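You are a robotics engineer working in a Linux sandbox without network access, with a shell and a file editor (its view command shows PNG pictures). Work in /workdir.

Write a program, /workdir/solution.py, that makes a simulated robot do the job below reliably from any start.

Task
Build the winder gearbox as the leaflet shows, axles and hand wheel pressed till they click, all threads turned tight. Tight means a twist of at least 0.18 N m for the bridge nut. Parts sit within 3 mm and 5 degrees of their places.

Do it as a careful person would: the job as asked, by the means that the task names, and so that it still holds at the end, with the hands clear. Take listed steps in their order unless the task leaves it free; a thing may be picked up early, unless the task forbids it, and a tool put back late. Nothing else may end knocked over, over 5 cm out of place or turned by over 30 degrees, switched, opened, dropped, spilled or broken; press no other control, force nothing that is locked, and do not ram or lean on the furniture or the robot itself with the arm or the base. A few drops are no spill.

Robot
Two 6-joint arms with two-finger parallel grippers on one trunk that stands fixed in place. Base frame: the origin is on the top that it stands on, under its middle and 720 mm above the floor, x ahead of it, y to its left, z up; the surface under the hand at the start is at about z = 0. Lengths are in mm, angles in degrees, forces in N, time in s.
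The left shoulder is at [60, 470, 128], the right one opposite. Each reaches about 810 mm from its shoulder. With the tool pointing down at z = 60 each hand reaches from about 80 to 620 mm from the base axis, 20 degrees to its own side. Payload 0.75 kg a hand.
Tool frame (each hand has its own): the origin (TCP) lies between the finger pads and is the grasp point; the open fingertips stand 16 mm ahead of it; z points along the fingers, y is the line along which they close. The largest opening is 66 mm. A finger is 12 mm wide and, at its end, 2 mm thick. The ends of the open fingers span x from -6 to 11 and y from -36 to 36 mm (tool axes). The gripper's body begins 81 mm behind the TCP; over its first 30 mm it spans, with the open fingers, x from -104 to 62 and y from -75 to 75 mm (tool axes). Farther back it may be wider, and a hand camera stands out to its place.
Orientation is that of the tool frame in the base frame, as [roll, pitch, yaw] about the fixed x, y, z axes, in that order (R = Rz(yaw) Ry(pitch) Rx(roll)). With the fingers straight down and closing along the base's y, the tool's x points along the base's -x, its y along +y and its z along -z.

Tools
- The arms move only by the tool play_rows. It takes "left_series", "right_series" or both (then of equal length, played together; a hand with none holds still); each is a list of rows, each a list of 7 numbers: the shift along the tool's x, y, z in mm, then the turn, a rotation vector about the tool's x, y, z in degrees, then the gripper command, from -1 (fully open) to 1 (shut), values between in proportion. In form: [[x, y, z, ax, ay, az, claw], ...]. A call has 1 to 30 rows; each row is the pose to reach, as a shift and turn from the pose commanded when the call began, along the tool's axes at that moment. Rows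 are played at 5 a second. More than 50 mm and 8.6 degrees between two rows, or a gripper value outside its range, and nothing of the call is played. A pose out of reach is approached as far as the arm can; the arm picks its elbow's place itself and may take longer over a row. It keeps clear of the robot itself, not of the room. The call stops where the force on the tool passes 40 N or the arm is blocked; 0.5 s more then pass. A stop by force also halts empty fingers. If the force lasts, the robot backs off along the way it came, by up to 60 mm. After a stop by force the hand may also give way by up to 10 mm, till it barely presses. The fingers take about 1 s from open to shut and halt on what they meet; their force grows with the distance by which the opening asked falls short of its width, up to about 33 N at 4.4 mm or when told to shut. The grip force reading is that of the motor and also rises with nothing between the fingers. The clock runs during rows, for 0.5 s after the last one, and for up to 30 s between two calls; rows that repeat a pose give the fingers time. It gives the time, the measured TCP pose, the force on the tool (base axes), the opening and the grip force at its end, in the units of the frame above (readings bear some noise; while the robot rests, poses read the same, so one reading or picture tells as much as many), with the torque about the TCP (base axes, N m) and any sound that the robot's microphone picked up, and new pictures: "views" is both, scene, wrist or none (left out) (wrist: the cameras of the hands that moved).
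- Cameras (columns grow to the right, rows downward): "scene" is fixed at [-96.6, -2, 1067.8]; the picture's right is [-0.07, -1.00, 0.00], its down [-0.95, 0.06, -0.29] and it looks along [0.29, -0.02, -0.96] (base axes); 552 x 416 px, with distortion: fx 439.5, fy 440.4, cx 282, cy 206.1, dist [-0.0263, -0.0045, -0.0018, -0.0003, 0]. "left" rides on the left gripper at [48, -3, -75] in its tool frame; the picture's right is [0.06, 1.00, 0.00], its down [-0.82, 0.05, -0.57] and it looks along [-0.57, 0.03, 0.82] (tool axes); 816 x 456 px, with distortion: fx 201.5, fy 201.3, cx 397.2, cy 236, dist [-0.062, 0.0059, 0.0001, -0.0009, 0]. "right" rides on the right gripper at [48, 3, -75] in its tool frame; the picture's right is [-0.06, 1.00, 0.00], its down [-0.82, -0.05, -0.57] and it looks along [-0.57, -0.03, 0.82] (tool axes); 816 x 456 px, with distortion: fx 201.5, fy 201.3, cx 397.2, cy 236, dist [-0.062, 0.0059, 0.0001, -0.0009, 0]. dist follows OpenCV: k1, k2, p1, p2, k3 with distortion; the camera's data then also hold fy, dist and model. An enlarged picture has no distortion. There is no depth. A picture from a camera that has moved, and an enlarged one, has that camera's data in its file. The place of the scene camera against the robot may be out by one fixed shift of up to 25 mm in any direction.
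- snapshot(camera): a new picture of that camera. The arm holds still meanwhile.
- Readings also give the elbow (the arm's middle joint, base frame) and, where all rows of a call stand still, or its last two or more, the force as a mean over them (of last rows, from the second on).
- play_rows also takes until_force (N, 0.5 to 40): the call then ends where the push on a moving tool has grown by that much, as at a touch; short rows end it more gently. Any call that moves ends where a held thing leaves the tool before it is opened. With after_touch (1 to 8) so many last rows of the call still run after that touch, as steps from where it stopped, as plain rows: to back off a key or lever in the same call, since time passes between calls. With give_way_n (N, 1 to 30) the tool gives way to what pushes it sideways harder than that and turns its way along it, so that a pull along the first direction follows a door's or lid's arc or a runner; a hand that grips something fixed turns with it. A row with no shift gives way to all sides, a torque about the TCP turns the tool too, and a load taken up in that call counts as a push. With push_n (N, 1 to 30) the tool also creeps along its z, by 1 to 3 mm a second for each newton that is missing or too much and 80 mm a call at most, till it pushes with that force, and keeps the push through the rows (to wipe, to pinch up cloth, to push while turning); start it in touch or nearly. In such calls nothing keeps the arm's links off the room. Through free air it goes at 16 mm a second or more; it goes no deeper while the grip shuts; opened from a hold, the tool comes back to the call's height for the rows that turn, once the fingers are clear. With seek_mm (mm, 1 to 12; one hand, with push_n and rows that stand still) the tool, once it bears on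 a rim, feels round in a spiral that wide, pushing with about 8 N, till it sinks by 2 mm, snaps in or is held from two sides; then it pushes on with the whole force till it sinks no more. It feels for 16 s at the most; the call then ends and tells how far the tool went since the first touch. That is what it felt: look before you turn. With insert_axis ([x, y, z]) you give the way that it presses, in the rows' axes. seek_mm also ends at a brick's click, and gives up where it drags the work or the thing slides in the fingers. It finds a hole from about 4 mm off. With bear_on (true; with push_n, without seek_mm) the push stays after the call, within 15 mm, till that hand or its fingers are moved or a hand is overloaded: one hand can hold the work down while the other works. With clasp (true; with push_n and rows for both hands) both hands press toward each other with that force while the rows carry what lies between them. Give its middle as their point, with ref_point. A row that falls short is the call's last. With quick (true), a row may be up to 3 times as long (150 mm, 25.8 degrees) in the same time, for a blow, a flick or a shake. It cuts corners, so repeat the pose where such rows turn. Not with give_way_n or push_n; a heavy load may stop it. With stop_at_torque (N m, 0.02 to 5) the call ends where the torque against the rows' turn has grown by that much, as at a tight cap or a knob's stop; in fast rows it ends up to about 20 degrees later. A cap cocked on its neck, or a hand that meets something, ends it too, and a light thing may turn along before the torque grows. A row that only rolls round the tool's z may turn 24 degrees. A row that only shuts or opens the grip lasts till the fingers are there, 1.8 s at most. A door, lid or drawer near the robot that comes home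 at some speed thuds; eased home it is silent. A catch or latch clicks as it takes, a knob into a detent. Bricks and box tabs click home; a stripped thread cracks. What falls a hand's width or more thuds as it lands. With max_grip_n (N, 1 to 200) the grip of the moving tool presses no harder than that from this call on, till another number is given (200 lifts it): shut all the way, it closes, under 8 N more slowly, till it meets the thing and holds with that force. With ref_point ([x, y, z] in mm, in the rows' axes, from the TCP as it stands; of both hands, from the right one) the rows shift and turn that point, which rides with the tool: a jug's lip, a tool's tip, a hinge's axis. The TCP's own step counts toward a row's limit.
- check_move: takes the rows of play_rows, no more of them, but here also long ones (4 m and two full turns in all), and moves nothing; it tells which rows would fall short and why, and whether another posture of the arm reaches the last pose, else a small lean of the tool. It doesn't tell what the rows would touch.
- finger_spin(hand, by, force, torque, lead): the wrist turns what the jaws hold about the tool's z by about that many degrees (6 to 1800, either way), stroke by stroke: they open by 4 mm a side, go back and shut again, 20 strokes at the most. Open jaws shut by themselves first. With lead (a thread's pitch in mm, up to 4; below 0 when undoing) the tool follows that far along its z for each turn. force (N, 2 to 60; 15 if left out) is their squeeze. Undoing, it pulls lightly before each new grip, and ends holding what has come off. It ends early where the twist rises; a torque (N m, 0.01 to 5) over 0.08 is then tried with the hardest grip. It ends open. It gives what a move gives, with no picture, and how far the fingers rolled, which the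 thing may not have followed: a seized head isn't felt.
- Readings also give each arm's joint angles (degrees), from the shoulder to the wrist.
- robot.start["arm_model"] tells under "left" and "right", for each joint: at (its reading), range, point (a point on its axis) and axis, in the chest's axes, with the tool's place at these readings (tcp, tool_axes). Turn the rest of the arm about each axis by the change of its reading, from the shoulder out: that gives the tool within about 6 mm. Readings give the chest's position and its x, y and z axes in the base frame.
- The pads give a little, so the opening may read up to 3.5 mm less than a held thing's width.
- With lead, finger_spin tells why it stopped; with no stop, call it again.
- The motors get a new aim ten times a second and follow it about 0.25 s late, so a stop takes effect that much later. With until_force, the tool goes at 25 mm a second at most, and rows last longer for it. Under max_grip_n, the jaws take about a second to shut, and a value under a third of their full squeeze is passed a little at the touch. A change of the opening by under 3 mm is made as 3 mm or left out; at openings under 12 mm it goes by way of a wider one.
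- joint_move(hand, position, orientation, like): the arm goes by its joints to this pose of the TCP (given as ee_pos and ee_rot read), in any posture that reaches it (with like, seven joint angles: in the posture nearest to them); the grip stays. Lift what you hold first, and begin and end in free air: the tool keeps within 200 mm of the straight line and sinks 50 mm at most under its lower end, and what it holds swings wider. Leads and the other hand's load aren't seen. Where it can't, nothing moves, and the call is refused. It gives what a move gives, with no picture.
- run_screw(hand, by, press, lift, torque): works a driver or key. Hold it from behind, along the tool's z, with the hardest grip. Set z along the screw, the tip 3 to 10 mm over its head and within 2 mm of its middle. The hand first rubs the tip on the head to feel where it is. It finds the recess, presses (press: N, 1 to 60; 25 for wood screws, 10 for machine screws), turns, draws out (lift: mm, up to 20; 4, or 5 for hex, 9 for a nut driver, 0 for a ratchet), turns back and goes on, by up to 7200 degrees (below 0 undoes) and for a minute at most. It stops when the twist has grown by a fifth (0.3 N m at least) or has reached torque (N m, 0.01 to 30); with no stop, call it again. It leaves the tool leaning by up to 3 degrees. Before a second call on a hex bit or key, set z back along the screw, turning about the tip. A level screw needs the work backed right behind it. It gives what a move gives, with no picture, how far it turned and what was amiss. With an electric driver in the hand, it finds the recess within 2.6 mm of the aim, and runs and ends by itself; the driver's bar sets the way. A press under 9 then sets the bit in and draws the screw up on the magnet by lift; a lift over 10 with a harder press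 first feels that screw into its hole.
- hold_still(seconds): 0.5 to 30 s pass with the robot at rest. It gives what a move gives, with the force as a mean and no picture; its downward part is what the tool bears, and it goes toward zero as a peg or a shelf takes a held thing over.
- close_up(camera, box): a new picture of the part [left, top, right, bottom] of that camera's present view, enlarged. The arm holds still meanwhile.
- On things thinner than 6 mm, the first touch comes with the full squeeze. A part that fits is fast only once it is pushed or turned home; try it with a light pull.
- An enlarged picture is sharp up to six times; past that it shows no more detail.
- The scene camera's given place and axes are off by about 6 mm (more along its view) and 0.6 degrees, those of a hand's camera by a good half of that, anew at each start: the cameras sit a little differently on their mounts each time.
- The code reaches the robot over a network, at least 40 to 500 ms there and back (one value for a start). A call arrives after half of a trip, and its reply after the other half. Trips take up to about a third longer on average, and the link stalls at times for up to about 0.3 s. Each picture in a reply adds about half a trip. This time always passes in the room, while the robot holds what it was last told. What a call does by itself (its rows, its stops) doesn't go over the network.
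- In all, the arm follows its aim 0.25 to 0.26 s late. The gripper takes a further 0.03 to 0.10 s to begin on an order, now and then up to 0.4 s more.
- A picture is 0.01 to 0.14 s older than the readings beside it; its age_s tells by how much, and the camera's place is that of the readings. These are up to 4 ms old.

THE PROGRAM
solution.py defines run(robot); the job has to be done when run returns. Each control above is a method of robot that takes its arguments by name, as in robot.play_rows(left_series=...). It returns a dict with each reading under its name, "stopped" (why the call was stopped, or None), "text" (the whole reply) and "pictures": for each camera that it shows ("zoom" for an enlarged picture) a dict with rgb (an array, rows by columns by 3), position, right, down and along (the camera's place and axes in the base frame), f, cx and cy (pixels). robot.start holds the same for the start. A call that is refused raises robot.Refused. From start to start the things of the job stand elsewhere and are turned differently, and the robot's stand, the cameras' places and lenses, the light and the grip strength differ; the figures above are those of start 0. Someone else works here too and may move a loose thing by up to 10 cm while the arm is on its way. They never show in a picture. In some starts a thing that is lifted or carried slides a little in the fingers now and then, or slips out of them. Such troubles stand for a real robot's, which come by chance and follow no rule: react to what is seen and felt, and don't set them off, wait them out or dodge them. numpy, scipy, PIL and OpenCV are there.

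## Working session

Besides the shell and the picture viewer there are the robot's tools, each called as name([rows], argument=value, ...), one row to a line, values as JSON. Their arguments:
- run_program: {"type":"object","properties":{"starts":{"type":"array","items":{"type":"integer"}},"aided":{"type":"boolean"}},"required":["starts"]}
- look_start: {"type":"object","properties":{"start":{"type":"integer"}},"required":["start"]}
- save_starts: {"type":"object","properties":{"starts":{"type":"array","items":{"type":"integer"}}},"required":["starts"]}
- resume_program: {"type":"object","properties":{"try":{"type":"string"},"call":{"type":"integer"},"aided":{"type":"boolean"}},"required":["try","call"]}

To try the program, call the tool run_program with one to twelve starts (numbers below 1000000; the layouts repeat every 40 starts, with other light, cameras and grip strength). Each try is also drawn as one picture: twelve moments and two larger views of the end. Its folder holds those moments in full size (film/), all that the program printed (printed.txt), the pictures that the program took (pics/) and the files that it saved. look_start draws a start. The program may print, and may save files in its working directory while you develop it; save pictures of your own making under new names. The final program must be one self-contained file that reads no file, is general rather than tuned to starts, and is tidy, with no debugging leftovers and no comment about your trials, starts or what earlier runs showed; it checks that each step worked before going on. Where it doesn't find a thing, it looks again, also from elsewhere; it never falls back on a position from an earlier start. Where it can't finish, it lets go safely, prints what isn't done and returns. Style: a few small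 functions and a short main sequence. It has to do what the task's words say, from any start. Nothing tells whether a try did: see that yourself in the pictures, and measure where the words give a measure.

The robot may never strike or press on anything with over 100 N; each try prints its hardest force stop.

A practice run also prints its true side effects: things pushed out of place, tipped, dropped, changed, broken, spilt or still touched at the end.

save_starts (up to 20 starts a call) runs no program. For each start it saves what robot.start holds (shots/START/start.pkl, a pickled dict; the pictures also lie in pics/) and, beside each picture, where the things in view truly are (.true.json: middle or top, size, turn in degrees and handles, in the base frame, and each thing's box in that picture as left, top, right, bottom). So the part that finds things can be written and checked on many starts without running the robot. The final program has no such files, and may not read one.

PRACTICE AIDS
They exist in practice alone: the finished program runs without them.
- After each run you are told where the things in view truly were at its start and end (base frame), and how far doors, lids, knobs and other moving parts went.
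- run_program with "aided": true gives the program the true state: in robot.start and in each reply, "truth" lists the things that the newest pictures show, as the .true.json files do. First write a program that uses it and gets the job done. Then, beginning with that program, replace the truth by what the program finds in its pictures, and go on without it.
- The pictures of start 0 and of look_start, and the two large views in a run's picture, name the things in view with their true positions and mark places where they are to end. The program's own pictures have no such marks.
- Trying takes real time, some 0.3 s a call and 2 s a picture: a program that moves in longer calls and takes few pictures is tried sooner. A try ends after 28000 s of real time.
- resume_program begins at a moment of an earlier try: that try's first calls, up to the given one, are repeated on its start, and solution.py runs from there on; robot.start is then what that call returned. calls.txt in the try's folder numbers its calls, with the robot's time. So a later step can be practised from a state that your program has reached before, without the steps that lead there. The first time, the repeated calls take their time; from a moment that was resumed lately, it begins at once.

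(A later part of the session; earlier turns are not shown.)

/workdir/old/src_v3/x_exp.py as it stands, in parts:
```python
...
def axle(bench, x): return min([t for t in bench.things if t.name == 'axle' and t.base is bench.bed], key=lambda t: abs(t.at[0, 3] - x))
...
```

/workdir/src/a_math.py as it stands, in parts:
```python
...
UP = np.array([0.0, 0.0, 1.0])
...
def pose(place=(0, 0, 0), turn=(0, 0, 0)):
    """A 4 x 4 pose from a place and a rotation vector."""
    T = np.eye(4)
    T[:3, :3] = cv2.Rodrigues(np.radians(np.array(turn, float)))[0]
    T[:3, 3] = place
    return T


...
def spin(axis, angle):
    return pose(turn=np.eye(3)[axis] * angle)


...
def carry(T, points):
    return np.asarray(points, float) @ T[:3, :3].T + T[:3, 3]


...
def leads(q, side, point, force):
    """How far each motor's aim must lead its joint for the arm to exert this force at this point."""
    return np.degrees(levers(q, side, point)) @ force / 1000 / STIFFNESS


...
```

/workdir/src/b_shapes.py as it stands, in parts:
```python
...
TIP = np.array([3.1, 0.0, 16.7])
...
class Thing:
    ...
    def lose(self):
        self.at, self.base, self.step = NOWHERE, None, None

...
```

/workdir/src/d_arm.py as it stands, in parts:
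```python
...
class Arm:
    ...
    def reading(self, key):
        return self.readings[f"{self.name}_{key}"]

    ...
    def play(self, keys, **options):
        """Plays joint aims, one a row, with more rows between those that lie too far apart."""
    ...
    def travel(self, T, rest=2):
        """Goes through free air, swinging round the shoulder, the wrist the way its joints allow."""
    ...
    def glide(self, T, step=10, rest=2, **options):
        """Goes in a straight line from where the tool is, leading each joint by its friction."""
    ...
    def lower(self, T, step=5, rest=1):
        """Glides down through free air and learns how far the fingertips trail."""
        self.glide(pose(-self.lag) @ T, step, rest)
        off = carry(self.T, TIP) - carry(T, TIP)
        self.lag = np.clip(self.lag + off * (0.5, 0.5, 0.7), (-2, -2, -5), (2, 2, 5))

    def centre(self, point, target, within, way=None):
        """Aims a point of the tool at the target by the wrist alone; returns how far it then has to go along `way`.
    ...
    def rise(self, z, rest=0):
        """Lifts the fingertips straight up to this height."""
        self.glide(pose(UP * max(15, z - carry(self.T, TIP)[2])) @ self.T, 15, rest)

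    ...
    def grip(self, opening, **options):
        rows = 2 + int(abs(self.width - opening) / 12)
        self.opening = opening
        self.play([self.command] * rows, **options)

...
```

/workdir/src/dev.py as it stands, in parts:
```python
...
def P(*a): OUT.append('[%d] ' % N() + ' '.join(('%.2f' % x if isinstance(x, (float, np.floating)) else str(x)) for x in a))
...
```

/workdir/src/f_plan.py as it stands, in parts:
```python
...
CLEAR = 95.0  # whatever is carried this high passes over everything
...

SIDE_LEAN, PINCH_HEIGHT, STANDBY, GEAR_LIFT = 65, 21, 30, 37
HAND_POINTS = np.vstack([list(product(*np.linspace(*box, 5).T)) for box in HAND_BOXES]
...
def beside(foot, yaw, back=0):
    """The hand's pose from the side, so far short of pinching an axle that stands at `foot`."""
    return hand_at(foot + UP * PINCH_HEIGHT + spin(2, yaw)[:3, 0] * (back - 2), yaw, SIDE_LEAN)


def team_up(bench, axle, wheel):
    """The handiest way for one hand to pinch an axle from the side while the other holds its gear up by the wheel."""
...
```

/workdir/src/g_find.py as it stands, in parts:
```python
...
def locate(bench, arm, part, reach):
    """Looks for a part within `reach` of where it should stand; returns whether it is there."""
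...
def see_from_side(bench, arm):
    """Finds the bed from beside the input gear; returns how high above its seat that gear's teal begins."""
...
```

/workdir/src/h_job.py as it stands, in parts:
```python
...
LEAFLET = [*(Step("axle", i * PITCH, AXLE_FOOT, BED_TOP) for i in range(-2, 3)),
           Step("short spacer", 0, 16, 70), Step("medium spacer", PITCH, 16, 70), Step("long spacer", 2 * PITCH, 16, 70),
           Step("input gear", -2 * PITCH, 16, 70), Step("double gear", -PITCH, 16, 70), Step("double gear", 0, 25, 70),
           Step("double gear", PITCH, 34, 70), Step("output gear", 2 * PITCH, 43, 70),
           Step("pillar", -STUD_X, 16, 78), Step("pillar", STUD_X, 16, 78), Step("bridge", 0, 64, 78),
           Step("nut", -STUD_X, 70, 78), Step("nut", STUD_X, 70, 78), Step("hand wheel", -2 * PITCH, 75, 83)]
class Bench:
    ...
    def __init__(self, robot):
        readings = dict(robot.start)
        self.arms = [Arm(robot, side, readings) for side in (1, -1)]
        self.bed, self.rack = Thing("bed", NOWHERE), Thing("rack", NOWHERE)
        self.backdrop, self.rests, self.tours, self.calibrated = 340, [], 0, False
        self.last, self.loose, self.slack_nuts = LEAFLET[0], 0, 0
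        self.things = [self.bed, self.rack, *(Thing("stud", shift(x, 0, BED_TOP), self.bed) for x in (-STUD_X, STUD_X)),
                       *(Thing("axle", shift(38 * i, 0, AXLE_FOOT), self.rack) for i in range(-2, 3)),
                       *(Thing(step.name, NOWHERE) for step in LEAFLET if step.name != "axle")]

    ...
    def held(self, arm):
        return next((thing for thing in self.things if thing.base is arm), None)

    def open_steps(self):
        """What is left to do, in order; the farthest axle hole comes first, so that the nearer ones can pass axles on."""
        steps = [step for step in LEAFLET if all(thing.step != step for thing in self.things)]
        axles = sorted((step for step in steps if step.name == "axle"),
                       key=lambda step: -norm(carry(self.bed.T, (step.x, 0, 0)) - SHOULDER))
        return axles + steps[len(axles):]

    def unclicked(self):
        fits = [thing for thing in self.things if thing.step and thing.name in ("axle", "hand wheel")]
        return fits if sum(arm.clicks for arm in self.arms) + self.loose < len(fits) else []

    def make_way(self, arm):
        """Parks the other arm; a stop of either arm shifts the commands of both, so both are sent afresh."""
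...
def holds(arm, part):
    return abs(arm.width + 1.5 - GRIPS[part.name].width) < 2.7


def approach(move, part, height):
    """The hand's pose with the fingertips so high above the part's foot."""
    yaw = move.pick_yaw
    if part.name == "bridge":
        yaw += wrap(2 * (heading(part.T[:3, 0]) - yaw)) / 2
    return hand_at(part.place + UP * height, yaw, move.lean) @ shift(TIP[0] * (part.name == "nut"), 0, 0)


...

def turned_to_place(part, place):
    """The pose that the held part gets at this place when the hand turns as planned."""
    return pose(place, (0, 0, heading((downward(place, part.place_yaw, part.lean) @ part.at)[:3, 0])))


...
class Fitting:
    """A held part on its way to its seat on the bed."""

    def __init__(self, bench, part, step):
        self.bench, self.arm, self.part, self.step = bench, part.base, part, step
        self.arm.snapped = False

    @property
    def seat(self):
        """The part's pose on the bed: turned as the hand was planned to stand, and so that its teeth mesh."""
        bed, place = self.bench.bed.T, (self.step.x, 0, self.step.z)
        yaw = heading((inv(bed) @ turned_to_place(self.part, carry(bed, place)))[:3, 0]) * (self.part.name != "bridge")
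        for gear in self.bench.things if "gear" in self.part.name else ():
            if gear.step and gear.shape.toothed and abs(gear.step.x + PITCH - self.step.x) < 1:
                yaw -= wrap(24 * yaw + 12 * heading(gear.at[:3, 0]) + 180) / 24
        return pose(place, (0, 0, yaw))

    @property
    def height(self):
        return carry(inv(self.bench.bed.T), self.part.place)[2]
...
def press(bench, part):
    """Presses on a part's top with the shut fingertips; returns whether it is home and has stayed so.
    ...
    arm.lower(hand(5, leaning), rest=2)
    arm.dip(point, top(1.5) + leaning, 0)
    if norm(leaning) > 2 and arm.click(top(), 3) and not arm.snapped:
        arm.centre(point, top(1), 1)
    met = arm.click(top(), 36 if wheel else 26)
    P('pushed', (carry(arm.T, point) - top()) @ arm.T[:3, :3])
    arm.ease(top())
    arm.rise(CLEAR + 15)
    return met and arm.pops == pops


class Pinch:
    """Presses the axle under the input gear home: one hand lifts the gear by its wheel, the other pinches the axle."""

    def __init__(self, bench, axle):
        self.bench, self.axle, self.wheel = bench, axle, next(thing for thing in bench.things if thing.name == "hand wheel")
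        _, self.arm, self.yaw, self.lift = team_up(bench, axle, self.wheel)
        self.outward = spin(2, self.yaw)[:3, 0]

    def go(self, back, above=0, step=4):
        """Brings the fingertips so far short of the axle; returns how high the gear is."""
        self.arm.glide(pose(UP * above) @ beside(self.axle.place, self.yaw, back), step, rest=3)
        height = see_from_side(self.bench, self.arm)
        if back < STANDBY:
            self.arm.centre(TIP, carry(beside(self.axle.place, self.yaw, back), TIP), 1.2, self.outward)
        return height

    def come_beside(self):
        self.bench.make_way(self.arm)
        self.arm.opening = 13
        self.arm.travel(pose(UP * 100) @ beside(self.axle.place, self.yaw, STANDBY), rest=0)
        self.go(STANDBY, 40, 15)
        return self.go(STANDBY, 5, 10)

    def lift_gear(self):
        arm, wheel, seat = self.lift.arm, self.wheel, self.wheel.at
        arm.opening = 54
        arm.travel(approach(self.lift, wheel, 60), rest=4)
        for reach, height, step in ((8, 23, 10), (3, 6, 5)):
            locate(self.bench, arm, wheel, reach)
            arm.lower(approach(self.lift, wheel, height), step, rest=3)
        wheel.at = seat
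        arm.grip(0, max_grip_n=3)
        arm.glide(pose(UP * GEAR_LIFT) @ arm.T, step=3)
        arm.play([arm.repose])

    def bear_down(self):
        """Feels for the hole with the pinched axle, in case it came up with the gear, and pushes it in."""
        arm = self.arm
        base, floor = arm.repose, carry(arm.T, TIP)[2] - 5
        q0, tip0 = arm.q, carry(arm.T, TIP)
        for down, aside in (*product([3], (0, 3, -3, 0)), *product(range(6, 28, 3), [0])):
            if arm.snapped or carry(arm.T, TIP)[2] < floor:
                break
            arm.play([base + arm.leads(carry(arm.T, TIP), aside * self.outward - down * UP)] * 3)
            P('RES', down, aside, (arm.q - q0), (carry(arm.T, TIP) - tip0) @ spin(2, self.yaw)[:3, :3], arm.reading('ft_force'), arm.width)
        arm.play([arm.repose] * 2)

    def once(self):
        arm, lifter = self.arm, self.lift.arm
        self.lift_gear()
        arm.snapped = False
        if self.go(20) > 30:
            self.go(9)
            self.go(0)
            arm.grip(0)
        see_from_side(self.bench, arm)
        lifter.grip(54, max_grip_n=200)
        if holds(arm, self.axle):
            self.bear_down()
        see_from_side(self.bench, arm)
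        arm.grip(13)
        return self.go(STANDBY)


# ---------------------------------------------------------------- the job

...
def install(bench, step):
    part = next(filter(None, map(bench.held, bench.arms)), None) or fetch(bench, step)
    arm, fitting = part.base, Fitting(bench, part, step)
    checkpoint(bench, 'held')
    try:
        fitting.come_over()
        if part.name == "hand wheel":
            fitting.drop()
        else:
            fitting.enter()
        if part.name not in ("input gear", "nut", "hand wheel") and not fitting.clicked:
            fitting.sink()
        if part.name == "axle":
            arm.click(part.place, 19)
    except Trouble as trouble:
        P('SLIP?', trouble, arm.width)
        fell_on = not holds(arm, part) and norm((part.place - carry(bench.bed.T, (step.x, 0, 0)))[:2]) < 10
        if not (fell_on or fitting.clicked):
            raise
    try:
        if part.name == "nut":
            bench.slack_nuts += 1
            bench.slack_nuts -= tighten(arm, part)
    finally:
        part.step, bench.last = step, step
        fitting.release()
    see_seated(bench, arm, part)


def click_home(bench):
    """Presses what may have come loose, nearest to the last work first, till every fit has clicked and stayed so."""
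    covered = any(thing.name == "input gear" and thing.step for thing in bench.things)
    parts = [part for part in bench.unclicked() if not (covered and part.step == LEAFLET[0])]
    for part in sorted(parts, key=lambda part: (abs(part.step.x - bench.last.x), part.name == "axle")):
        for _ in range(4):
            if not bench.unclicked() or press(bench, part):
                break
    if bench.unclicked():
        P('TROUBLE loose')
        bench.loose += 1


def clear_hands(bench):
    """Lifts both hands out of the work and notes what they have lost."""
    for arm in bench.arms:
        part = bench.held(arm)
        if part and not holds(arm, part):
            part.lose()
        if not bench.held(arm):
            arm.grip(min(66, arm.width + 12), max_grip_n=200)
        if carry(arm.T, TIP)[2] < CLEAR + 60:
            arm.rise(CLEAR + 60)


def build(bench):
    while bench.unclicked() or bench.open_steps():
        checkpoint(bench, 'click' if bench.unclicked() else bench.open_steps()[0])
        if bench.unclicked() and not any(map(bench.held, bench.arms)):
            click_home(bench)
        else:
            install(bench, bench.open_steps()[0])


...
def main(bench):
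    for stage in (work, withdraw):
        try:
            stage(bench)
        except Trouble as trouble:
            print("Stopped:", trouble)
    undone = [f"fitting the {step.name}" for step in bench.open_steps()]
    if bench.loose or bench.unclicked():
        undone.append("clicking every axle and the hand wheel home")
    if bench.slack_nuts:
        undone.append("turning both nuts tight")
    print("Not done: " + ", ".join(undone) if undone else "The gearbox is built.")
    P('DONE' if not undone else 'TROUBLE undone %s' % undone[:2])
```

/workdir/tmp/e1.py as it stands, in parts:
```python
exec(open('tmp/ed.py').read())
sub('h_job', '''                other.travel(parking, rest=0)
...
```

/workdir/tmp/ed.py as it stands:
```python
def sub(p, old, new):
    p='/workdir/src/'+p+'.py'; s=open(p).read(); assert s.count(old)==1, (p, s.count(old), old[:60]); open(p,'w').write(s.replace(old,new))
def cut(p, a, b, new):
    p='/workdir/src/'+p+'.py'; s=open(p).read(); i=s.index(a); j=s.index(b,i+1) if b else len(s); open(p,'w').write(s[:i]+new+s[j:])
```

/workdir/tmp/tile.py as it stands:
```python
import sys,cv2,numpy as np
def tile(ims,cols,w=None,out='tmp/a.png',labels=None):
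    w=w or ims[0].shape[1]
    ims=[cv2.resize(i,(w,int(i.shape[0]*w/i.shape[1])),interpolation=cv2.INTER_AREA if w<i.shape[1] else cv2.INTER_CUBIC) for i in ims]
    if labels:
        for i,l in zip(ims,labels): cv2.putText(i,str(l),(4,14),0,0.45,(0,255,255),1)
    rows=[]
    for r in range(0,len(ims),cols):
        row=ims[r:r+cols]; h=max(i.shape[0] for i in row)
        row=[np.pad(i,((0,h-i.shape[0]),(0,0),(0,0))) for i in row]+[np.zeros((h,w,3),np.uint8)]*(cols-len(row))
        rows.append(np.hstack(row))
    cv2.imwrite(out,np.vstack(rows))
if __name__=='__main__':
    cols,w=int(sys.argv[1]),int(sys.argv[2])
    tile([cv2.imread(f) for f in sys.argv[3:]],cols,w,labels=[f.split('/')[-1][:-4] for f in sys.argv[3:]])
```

```bash
cd /workdir && python3 - <<'EOF'
exec(open('tmp/ed.py').read())
sub('f_plan', "65, 21, 30, 37", "65, 21, 30, 38")
cut('h_job', "class Pinch:", "# ---------------------------------------------------------------- the job", '''class Pinch:
    """Presses the axle under the input gear home: one hand lifts the gear by its wheel, the other pinches the axle."""

    def __init__(self, bench, axle):
        self.bench, self.axle, self.wheel = bench, axle, next(thing for thing in bench.things if thing.name == "hand wheel")
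        _, self.arm, self.yaw, self.lift = team_up(bench, axle, self.wheel)
        self.outward, self.meshed = spin(2, self.yaw)[:3, 0], True

    def go(self, back, above=0, step=4):
        """Brings the fingertips so far short of the axle; returns how high the gear is."""
        self.arm.glide(pose(UP * above) @ beside(self.axle.place, self.yaw, back), step, rest=3)
        height = see_from_side(self.bench, self.arm)
        if back < STANDBY:
            self.arm.centre(TIP, carry(beside(self.axle.place, self.yaw, back), TIP), 1.2, self.outward)
        return height

    def lift_gear(self):
        """Holds the gear up; one that sat on its neighbour's teeth is also turned a little."""
        arm, wheel, seat, perch = self.lift.arm, self.wheel, self.wheel.at, 0 if self.meshed else 8
        arm.opening, wheel.at = 54, pose(UP * perch) @ seat
        arm.travel(approach(self.lift, wheel, 60), rest=4)
        for reach, height, step in ((8, 23, 10), (3, 6, 5)):
            locate(self.bench, arm, wheel, reach)
            arm.lower(approach(self.lift, wheel, height), step, rest=3)
        arm.grip(0, max_grip_n=3)
        arm.glide(wheel.T @ pose(UP * (GEAR_LIFT - perch), UP * 1.5 * perch) @ inv(wheel.T) @ arm.T, step=3)
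        arm.play([arm.repose])
        wheel.at = seat

    def reach_in(self):
        """Pinches the axle under the lifted gear; returns whether it has it."""
        if not all(self.go(back) > 25 for back in (20, 9, 0)):
            return False
        self.arm.snapped = False
        self.arm.grip(0)
        return holds(self.arm, self.axle)

    def bear_down(self):
        """Feels for the hole, in case the axle came up with the gear, and pushes; returns whether it was borne."""
        arm = self.arm
        base, floor = arm.repose, carry(arm.T, TIP)[2] - 5
        q0, tip0 = arm.q, carry(arm.T, TIP)
        for down, aside in (*product([3], (0, 3, -3, 0)), *product(range(6, 28, 3), [0])):
            if arm.snapped or carry(arm.T, TIP)[2] < floor:
                break
            arm.play([base + arm.leads(carry(arm.T, TIP), aside * self.outward - down * UP)] * 3)
            P('RES', down, aside, (arm.q - q0), (carry(arm.T, TIP) - tip0) @ spin(2, self.yaw)[:3, :3], arm.reading('ft_force'), arm.width)
        arm.play([arm.repose] * 2)
        return carry(arm.T, TIP)[2] > floor

    def let_go(self):
        self.lift.arm.grip(54, max_grip_n=200)
        self.arm.grip(13)
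        self.meshed = self.go(STANDBY) < 5

    def run(self):
        bench, home = self.bench, False
        bench.make_way(self.arm)
        self.arm.opening = 13
        self.arm.travel(pose(UP * 100) @ beside(self.axle.place, self.yaw, STANDBY), rest=0)
        self.go(STANDBY, 40, 15)
        self.meshed = self.go(STANDBY, 5, 10) < 5
        for _ in range(8):
            pops = bench.pops
            try:
                self.lift_gear()
                if not home and self.reach_in():
                    self.lift.arm.grip(54, max_grip_n=200)
                    home = self.bear_down()
            finally:
                self.let_go()
            home = not bench.unclicked() or home and bench.pops == pops
            P('RES round', home, self.meshed)
            if home and self.meshed:
                break
        bench.meshed = self.meshed
        clear_hands(bench)


''')
sub('h_job', "        self.last, self.loose, self.slack_nuts = LEAFLET[0], 0, 0", "        self.last, self.loose, self.slack_nuts, self.meshed = LEAFLET[0], 0, 0, True")
sub('h_job', '''    def unclicked(self):''', '''    @property
    def pops(self):
        return sum(arm.pops for arm in self.arms)

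    def unclicked(self):''')
sub('h_job', "    return met and arm.pops == pops", "    return met and (wheel or arm.pops == pops)")
cut('h_job', "def click_home(bench):", "def build(bench):", '''def click_home(bench):
    """Presses what may have come loose, nearest to the last work first, till every fit has clicked and stayed so.

    The axle under the input gear has to wait for the hand wheel, by which that gear can be lifted."""
    covered = LEAFLET[8] not in bench.open_steps()
    for part in sorted(bench.unclicked(), key=lambda part: (abs(part.step.x - bench.last.x), part.name == "axle")):
        if not (covered and part.step == LEAFLET[0]):
            any(not bench.unclicked() or press(bench, part) for _ in range(4))
        elif bench.unclicked() and not bench.open_steps():
            Pinch(bench, part).run()
    if bench.unclicked():
        P('TROUBLE loose')
        bench.loose += 1


''')
sub('h_job', '''def turned_to_place(''', '''def clear_hands(bench):
    """Lifts both hands out of the work and notes what they have lost."""
    for arm in bench.arms:
        part = bench.held(arm)
        if part and not holds(arm, part):
            part.lose()
        if not bench.held(arm):
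            arm.grip(min(66, arm.width + 12), max_grip_n=200)
        if carry(arm.T, TIP)[2] < CLEAR + 60:
            arm.rise(CLEAR + 60)


def turned_to_place(''')
sub('h_job', '''        part.step, bench.last = step, step
''', '''        part.step, bench.last = step, step
        bench.loose *= step != LEAFLET[-1]
''')
sub('h_job', '''    if bench.slack_nuts:''', '''    if not bench.meshed:
        undone.append("meshing the input gear")
    if bench.slack_nuts:''')
EOF
python3 tmp/lint.py | grep -v "unused local"; grep -n "5[4-9][0-9]\]\|6[01][0-9]\]" runs/052_start4/out.txt | cut -d: -f2- | grep -v "centre\|  bed" | cut -c1-170
```

```text
undefined top above
unused: ['main', 'os', 'run', 'say', 'snap', 'time', 'truths']
unused attrs: []
unknown attrs: ['__dict__', '_getframe', 'as_euler', 'as_rotvec', 'bevel', 'co_name', 'cost', 'entry', 'f_code', 'foot', 'format_exc', 'goal', 'lstsq', 'normal', 'pick_yaw', 'pincher', 'points', 'setter', 'solve', 'teeth', 'top', 'uv', 'write', 'x', 'z']
[540] enter [-0.09 -0.02 54.99 -1.5   0.29] F [-2.6, -3.3, 0.1] w 12.70
[541] down [ 0.17  0.11  1.06 -0.22  0.05] F [0.0, 1.6, 12.0] w 12.70
[545]   fit see_bed 450 0.64 [0.28 0.04 0.05 0.  ]
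[545] seated 0.78
[545] ===== Step(name='pillar', x=115.0, z=16, entry=78) t 990.80
[545] move pillar [153.15 329.16   0.  ] 0.36 left (0, 120, 90) True
[548]   fit locate 220 0.55 [ 0.16 -0.18  0.3   0.  ]
[550]   fit locate 220 0.61 [-0.47  0.31  0.44 -0.02]
[552] gripped 12.50 [ 1.1   0.86 35.08]
[554] ===== held t 1006.40
[557]   fit see_held 206 0.61 [-0.04  0.06  0.02 -0.  ]
[557] held 0.79 0.78 [-0.01  0.05  0.  ] [-0.43 -0.   -0.02]
[557]   fit see_bed 257 0.74 [-0.1  -0.01 -0.09  0.  ]
[559] enter [ 1.91 -1.9  63.52  0.17  0.35] F [-3.7, 6.7, 9.9] w 12.50
[560] coax [ 3.66 -3.91 62.99 -0.24 -0.13] F [3.4, -6.1, 11.0] w 12.20
[561] coax [ 4.47 -4.99 62.64 -0.57 -0.55] F [2.4, -4.6, 10.1] w 12.20
[563] coax [ 4.63 -5.24 62.64 -0.65 -0.6 ] F [-0.1, -0.2, 6.7] w 12.20
[564] coax [ 5.49 -5.83 62.6  -0.9  -0.98] F [3.1, -6.4, 10.5] w 12.20
[566]   fit see_held 200 0.53 [ 0.05 -0.03  0.   -0.  ]
[566] held 0.67 0.68 [-0.    0.03  0.  ] [-0.05  0.03 -1.  ]
[566]   fit see_bed 288 0.60 [ 0.08  0.09  0.   -0.17]
[566]   fit see_bed 288 0.60 [ 0.08  0.09  0.   -0.17]
[573] enter [ 3.01 -1.79 64.18 -0.19  0.04] F [-3.2, 7.1, 10.0] w 12.00
[574] coax [ 4.23 -2.97 64.15 -0.34 -0.28] F [1.5, -4.2, 11.3] w 12.00
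[575] coax [ 5.4  -3.5  63.83 -0.55 -0.52] F [1.7, -5.0, 11.8] w 12.00
[577] coax [ 5.19 -3.53 63.85 -0.6  -0.43] F [-1.7, 2.2, 7.9] w 12.00
[578] coax [ 6.04 -4.69 63.51 -0.84 -0.81] F [1.8, -5.4, 12.1] w 12.20
[580]   fit see_held 201 0.53 [ 0.04  0.    0.   -0.  ]
[580] held 0.70 0.71 [-0.01  0.02  0.  ] [-0.02  0.04 -0.  ]
[580]   fit see_bed 263 0.56 [ 0.    0.01 -0.03  0.  ]
[580]   fit see_bed 263 0.56 [ 0.    0.01 -0.03  0.  ]
[587] enter [ 0.81  0.87 64.47  0.3   0.19] F [-3.4, 7.9, 11.7] w 12.20
[588] coax [ 1.04  0.69 64.45  0.27  0.06] F [2.6, -4.3, 11.8] w 12.20
[589] coax [ 1.23  0.57 64.44  0.18  0.01] F [1.8, -3.5, 11.3] w 12.20
[591] coax [ 1.74  0.33 64.62  0.06 -0.18] F [0.5, -1.4, 11.7] w 12.00
[592] coax [ 2.53  0.02 64.5   0.02 -0.32] F [2.5, -5.4, 11.5] w 12.00
[592] gauge [ 2.53  0.02 64.5   0.02 -0.32] F [2.5, -5.4, 11.5] w 12.00
[595]   fit see_held 198 0.61 [ 0.07 -0.25  0.02  0.  ]
[595] held 0.69 0.68 [0.03 0.08 0.  ] [-0.75 -0.07 -0.02]
[595]   fit see_bed 284 0.54 [ 0.02 -0.21  0.08 -0.02]
[595]   fit see_bed 284 0.54 [ 0.02 -0.21  0.08 -0.02]
[597] enter [-0.4  -1.39 61.98  0.42  0.79] F [-4.0, 10.1, 7.9] w 12.00
[598] coax [ 0.   -1.84 61.88  0.34  0.74] F [1.7, -5.2, 12.5] w 12.00
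[599] coax [ 0.1  -1.99 61.86  0.3   0.6 ] F [1.3, -3.1, 11.6] w 12.00
[601] coax [-0.08 -1.52 61.76  0.39  0.65] F [-1.2, -1.3, 11.7] w 12.00
[602] coax [ 0.67 -2.32 61.74  0.18  0.42] F [2.1, -3.7, 13.0] w 12.00
[604]   fit see_held 197 0.56 [ 0.05 -0.12  0.01 -0.  ]
[604] held 0.65 0.66 [0.04 0.05 0.  ] [-0.63 -0.02  0.99]
[604]   fit see_bed 296 0.50 [-0.01 -0.02  0.04  0.07]
[604]   fit see_bed 296 0.50 [-0.01 -0.02  0.04  0.07]
[610] enter [ 0.99  0.95 54.47  0.75  1.24] F [-1.0, 3.3, 0.8] w 12.00
[611] down [-2.63  8.81 -1.65  0.94  0.56] F [-0.5, 5.7, 8.5] w 12.00
[615]   fit see_bed 423 0.53 [ 0.03 -0.16  0.    0.12]
[615]   fit see_bed 423 0.53 [ 0.03 -0.16  0.    0.12]
[615] seated 0.20
[615] TROUBLE the pillar is not on its seat
```

```bash
cd /workdir && ls runs/052_start4/ | grep -E "m(557|566|580|604|615)"; python3 tmp/tile.py 2 900 runs/052_start4/m557_held.jpg runs/052_start4/m557_see_bed.jpg runs/052_start4/m604_held.jpg runs/052_start4/m604_see_bed.jpg; cat tmp/ex.py | head -20
```

```text
m557_held.jpg
m557_see_bed.jpg
m557_see_held.jpg
m566_held.jpg
m566_see_bed.jpg
m566_see_held.jpg
m580_held.jpg
m580_see_bed.jpg
m580_see_held.jpg
m604_held.jpg
m604_see_bed.jpg
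m604_see_held.jpg
m615_see_bed.jpg
import sys,re,pickle
run,a,b=sys.argv[1],int(sys.argv[2]),int(sys.argv[3]); names=sys.argv[4].split(',') if len(sys.argv)>4 else []
L=pickle.load(open(f'/workdir/runs/{run}/log.pkl','rb')); lines=open(f'/workdir/runs/{run}/out.txt').read().split('\n')
base=int(re.findall(r'\[(\d+)\] ===== end',' '.join(lines))[0])-len(L)+1
cen=[]
for l in lines:
    m=re.match(r'\[(\d+)\] (.*)',l)
    if not m or not a<=int(m.group(1))<=b: continue
    n,t=int(m.group(1)),m.group(2)
    if 'centre' in t: cen.append(re.sub(r'\s+',' ',t[9:])); continue
    if t.startswith('found') or 'fit see_held' in t: continue
    tr=''
    if t.startswith(('enter','held','down','click','heard','gripped')): tr=[(x['centre'],x['tilt']) for x in L[n-base][2].get('truth') or [] if any(k in x['name'] for k in names) and ('axle' not in x['name'] or x['centre'][2]>38.5)]
    if cen and t.startswith(('enter','click')): t+=' c%d%s'%(len(cen),cen[-1]); cen=[]
    print(n,re.sub(r'\s+',' ',t)[:170],tr or '')
```

View /workdir/tmp/a.png

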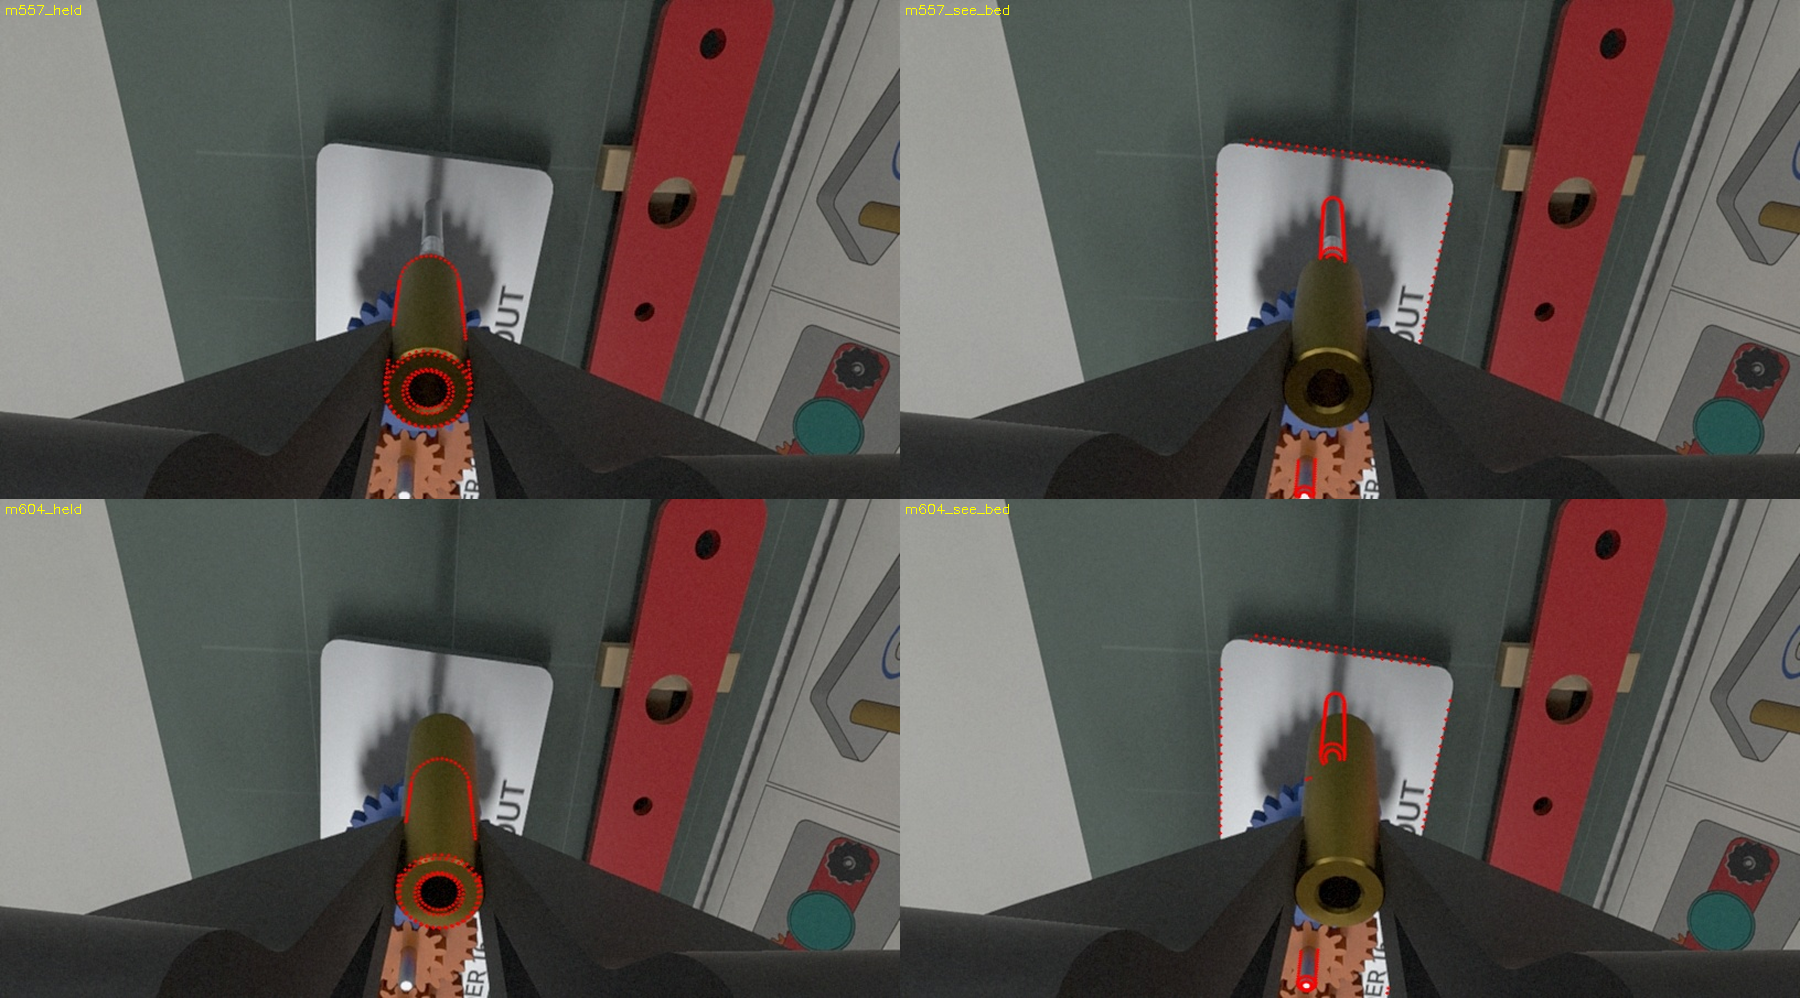

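```bash
cd /workdir && wc -l src/*.py && cat src/a_math.py src/b_shapes.py
```

```text
  121 src/a_math.py
  167 src/b_shapes.py
  153 src/c_vision.py
  219 src/d_arm.py
   78 src/dev.py
   86 src/e_cal.py
  149 src/f_plan.py
  219 src/g_find.py
  553 src/h_job.py
    6 src/x_exp.py
 1751 total
import re
from collections import namedtuple
from itertools import product

import cv2
import numpy as np
from numpy.linalg import inv, norm
from scipy.ndimage import gaussian_filter1d
from scipy.optimize import least_squares
from scipy.spatial.transform import Rotation

UP = np.array([0.0, 0.0, 1.0])

# ---------------------------------------------------------------- poses (mm, degrees)


def pose(place=(0, 0, 0), turn=(0, 0, 0)):
    """A 4 x 4 pose from a place and a rotation vector."""
    T = np.eye(4)
    T[:3, :3] = cv2.Rodrigues(np.radians(np.array(turn, float)))[0]
    T[:3, 3] = place
    return T


def shift(x, y, z):
    return pose((x, y, z))


def spin(axis, angle):
    return pose(turn=np.eye(3)[axis] * angle)


def twist(x):
    return pose(x[:3], x[3:6])


def untwist(T):
    return np.r_[T[:3, 3], Rotation.from_matrix(T[:3, :3]).as_rotvec(degrees=True)]


def carry(T, points):
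    return np.asarray(points, float) @ T[:3, :3].T + T[:3, 3]


def unit(v):
    return v / (norm(v, axis=-1, keepdims=True) + 1e-12)


def heading(v):
    return np.degrees(np.arctan2(v[1], v[0]))


def wrap(angle):
    return (angle + 180) % 360 - 180


def downward(place, yaw, lean=0):
    """Fingers down, the camera on the side `yaw`; `lean` tips the fingers away from it."""
    return pose(place, (0, 0, yaw)) @ spin(0, 180) @ spin(1, -lean)


# ---------------------------------------------------------------- arm geometry

SHOULDER = np.array([60.0, 470.0, 128.0])
UPPER_ARM, FOREARM, HAND = np.hypot(300, 60), 300.0, 199.7
CRANK = np.degrees(np.arctan2(60, 300))
STIFFNESS = np.array([1.4, 4.5, 3.8, 0.78, 1.55, 0.2])  # N m per degree
FRICTION = np.array([0.35, 0.65, 0.6, 0.2, 0.2, 0.35])  # degrees that a joint trails its aim
WRIST, SHOULDER_ALONE = np.array([0, 0, 0, 1, 1, 1]), np.eye(6)[1]
MOUNT = {1: twist([47.6, -2.9, -74.1, -28.07, -26.45, 83.63]),
         -1: twist([48.0, 3.05, -74.7, -26.86, -28.53, 90.21])}


def links(q, side):
    """The frames after each joint: waist, shoulder, elbow, forearm roll, wrist pitch, tool roll."""
    frames = [pose(SHOULDER * [1, side, 1], (0, 0, q[0]))]
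    for step in (spin(1, q[1]), pose((60, 0, 300), (0, q[2] - 90, 0)),
                 pose((FOREARM, 0, 0), (q[3], 0, 0)), spin(1, q[4]),
                 spin(1, 90) @ pose((0, 0, HAND), (0, 0, q[5]))):
        frames.append(frames[-1] @ step)
    return frames


def tool_at(q, side):
    return links(q, side)[-1]


def wrist_of(T, side):
    return T[:3, 3] - HAND * T[:3, 2] - SHOULDER * [1, side, 1]


def joints_for(T, side):
    wrist = wrist_of(T, side)
    span = norm(wrist)

    def corner(a, b, c):
        return np.degrees(np.arccos(np.clip((a * a + b * b - c * c) / (2 * a * b), -1, 1)))

    waist = heading(wrist)
    shoulder = heading((wrist[2], norm(wrist[:2]))) - corner(UPPER_ARM, span, FOREARM) - CRANK
    elbow = 180 - corner(UPPER_ARM, FOREARM, span) + CRANK
    rest = inv(spin(2, waist) @ spin(1, shoulder + elbow - 90)) @ T @ spin(1, -90)
    return np.r_[waist, shoulder, elbow, Rotation.from_matrix(rest[:3, :3]).as_euler("XYX", degrees=True)]


def levers(q, side, point):
    """Which way and how far this point moves for a degree of each joint."""
    return np.radians([np.cross(frame[:3, axis], point - frame[:3, 3])
                       for frame, axis in zip(links(q, side), (2, 1, 1, 0, 1, 2))])


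def leads(q, side, point, force):
    """How far each motor's aim must lead its joint for the arm to exert this force at this point."""
    return np.degrees(levers(q, side, point)) @ force / 1000 / STIFFNESS


def sag(q):
    """How far each motor's aim must lead its joint to bear the arm's weight."""
    upper, fore = np.sin(np.radians([q[1] + CRANK, q[1] + q[2]]))
    hand = leads(q, 1, carry(tool_at(q, 1), -100 * UP), 5.2 * UP)
    return hand - (0, 0.1 * upper + 0.53 * fore, 0.22 * fore, 0, 0, 0)


# ---------------------------------------------------------------- shapes

Tier = namedtuple("Tier", "foot top radius bevel teeth", defaults=(0, None))


def strokes(corners, spacing=1.0):
    """Points along a chain of corners, each with its direction, as rows of six."""
    corners = np.asarray(corners, float)
    rows = []
    for a, b in zip(corners, corners[1:]):
        count = max(1, round(norm(b - a) / spacing))
        rows += [np.r_[a + (b - a) * (i + 0.5) / count, unit(b - a)] for i in range(count)]
    return np.array(rows)


def circle(radius, z, x=0.0):
    a = np.linspace(0, 2 * np.pi, int(20 + 3 * radius), endpoint=False)
    return np.c_[x + radius * np.cos(a), radius * np.sin(a), z + 0 * a, -np.sin(a), np.cos(a), 0 * a]


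def toothed(count, flank, z):
    """The rim of a toothed face with a gap at angle 0; `flank` runs from a tooth's middle on, as (pitches, radius)."""
    pitches, r = np.transpose([(-s, r) for s, r in flank[:0:-1]] + flank)
    angles = 2 * np.pi / count * (np.arange(count)[:, None] + 0.5 + pitches)
    return np.vstack([strokes(np.c_[r * np.cos(a), r * np.sin(a), z + 0 * a], 2) for a in angles])


class Turned:
    """A round part standing on its foot: tiers about a bore with a bevelled mouth."""

    def __init__(self, *tiers, bore=0.0, mouth=0.0):
        self.tiers, self.bore = tiers, bore + mouth
        self.height, self.radius = tiers[-1].top, max(tier.radius for tier in tiers)
        self.half = np.array([self.radius, self.radius, self.height / 2])
        self.face = max(tiers, key=lambda tier: tier.radius).top
        self.patch = circle((bore + tiers[-1].radius) / 2, self.height)[:, :3]
        teeth = [tier.teeth[0] for tier in tiers if tier.teeth]
        self.toothed = bool(teeth)
        self.turns = np.arange(0, 360 / min(teeth), 90 / max(teeth)) if teeth else [0]
        rims = [circle(self.bore, self.height)] if bore else []
        rims += [circle(bore, self.height - mouth)] if mouth else []
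        for foot, top, radius, bevel, teeth in tiers:
            if teeth:
                rims.append(toothed(*teeth, top))
            else:
                rims += [circle(radius, foot), circle(radius - bevel, top)]
                rims += [circle(radius, top - bevel)] if bevel else []
        self.rims = np.vstack(rims)

    def edges(self, eye):
        found = [self.rims]
        for tier in self.tiers:
            for side in (1, -1) if not tier.teeth else ():
                a = np.arctan2(eye[1], eye[0]) + side * np.arccos(min(1, tier.radius / norm(eye[:2])))
                x, y = tier.radius * np.cos(a), tier.radius * np.sin(a)
                found.append(strokes([(x, y, tier.foot), (x, y, tier.top - tier.bevel)], 1.5))
        return np.vstack(found)

    def gap(self, p):
        r, z = np.hypot(p[..., 0], p[..., 1]), p[..., 2]
        outside = [np.max([r - radius, foot - z, z - top, (r - radius + z - top + bevel) / 2], axis=0)
                   for foot, top, radius, bevel, _ in self.tiers]
        return np.maximum(np.min(outside, axis=0), self.bore - r if self.bore else -r - 9)


class Plate:
    """A slab with rounded corners and circles, as (x, radius), on its top."""

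    def __init__(self, length, width, foot, height, corner, circles=()):
        self.half = np.array([length, width, height]) / 2
        self.height = self.face = height
        self.patch, self.turns, self.toothed = circle(10, height)[:, :3], np.arange(-2.1, 2.2, 0.7), False
        x, y = self.half[:2]
        sides = [strokes(ends, 3) for z in (foot, height) for s in (1, -1)
                 for ends in ([(corner - x, s * y, z), (x - corner, s * y, z)],
                              [(s * x, corner - y, z), (s * x, y - corner, z)])]
        self.rims = np.vstack(sides + [circle(radius, height, at) for at, radius in circles])

    def edges(self, eye):
        return self.rims

    def gap(self, p):
        return (abs(p - UP * self.half) - self.half).max(-1)


class Fingers:
    """Both fingers in the tool frame, at some opening."""

    def __init__(self, width):
        self.width = width

    def edges(self, eye):
        return np.vstack([strokes((chain + [0, self.width / 2, 0]) * [1, s, 1])
                          for s in (1, -1) for chain in FINGER_EDGES])

    def gap(self, p):
        x, y, back = p[..., 0], abs(p[..., 1]) - self.width / 2, TIP[2] - p[..., 2]
        return np.max([-back, back - 100, 0.105 * back - y, y - np.interp(back, (0, 56, 96), (2, 26, 30)),
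                       np.interp(back, (0, 70), (TIP[0] - 5, -29)) - x,
                       x - np.interp(back, (0, 54, 70), (TIP[0] + 5, 20, 30))], axis=0)


TIP = np.array([3.1, 0.0, 16.7])
FINGER_EDGES = TIP + [[(5, 2, 0), (10.5, 14.3, -28)], [(5, 0, 0), (-5, 0, 0)], [(-5, 0, 0), (-11.7, 1.85, -20)]]

PITCH, STUD_X, BED_TOP, AXLE_FOOT, REST_TOP = 36.35, 115.0, 16.0, 6.0, 12.0
WHEEL_TEETH = 24, [(0, 25.7), (0.075, 25.7), (0.225, 24), (0.3, 21.5), (0.5, 21.5)]
PINION_TEETH = 12, [(0, 13.7), (0.06, 13.7), (0.225, 12), (0.26, 9.5), (0.5, 9.5)]
LOBES = 12, [(0, 13), (0.3, 11.9), (0.5, 11.7)]


def tube(height):
    return Turned(Tier(0, height, 6.5, 0.4), bore=3.15, mouth=0.6)


SHAPES = {
    "bed": Plate(260, 76.1, 2.6, BED_TOP, 8, [(i * PITCH, 3) for i in range(-2, 3)]
                 + [(i * PITCH, radius) for i in (-2, 2) for radius in (14.15, 16.95)]),
    "bridge": Plate(256, 30, 0, 6, 10, [(x, 3.45) for x in (-STUD_X, -PITCH, 0, PITCH, 2 * PITCH, STUD_X)] + [(-2 * PITCH, 7.45)]),
    "rack": Plate(190, 40, 0, 24, 4), "rest": Plate(170, 46, 0, 12, 2),
    "stud": Turned(Tier(0, 62, 3, 1.2)),
    "axle": Turned(Tier(1.2, 64, 3, 1.2)),
    "short spacer": tube(9), "medium spacer": tube(18), "long spacer": tube(27), "pillar": tube(48),
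    "input gear": Turned(Tier(0, 8, 13.7, 0, PINION_TEETH), Tier(8, 59, 7, 0.4), Tier(59, 67, 5, 0.4),
                         bore=3.15, mouth=0.5),
    "double gear": Turned(Tier(0, 8, 25.7, 0, WHEEL_TEETH), Tier(8, 17, 13.7, 0, PINION_TEETH), bore=3.15),
    "output gear": Turned(Tier(0, 8, 25.7, 0, WHEEL_TEETH), Tier(8, 20, 15.3), bore=3.15),
    "nut": Turned(Tier(0, 4, 6.5), Tier(4, 15, 13, 0, LOBES), bore=3.15),
    "hand wheel": Turned(Tier(0, 15, 21, 2)),
}


NOWHERE = shift(0, 0, -999)


class Thing:
    """A shape at a pose; with a `base`, the pose is reckoned from that thing and rides with it."""

    def __init__(self, name, at, base=None, shape=None):
        self.name, self.at, self.base, self.shape = name, at, base, shape or SHAPES[name]
        self.step = None

    @property
    def T(self):
        return self.at if self.base is None else self.base.T @ self.at

    @T.setter
    def T(self, T):
        self.at = T if self.base is None else inv(self.base.T) @ T

    def lose(self):
        self.at, self.base, self.step = NOWHERE, None, None

    def gap(self, points):
        """Roughly how far these points lie outside of it."""
        return self.shape.gap(carry(inv(self.T), points))

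    @property
    def place(self):
        return self.T[:3, 3]

    def cage(self, margin):
        """The corners of a box round it."""
        x, y = self.shape.half[:2] + margin
        return carry(self.T, [(i * x, j * y, z) for i in (1, -1) for j in (1, -1) for z in (0, self.shape.height)])
```

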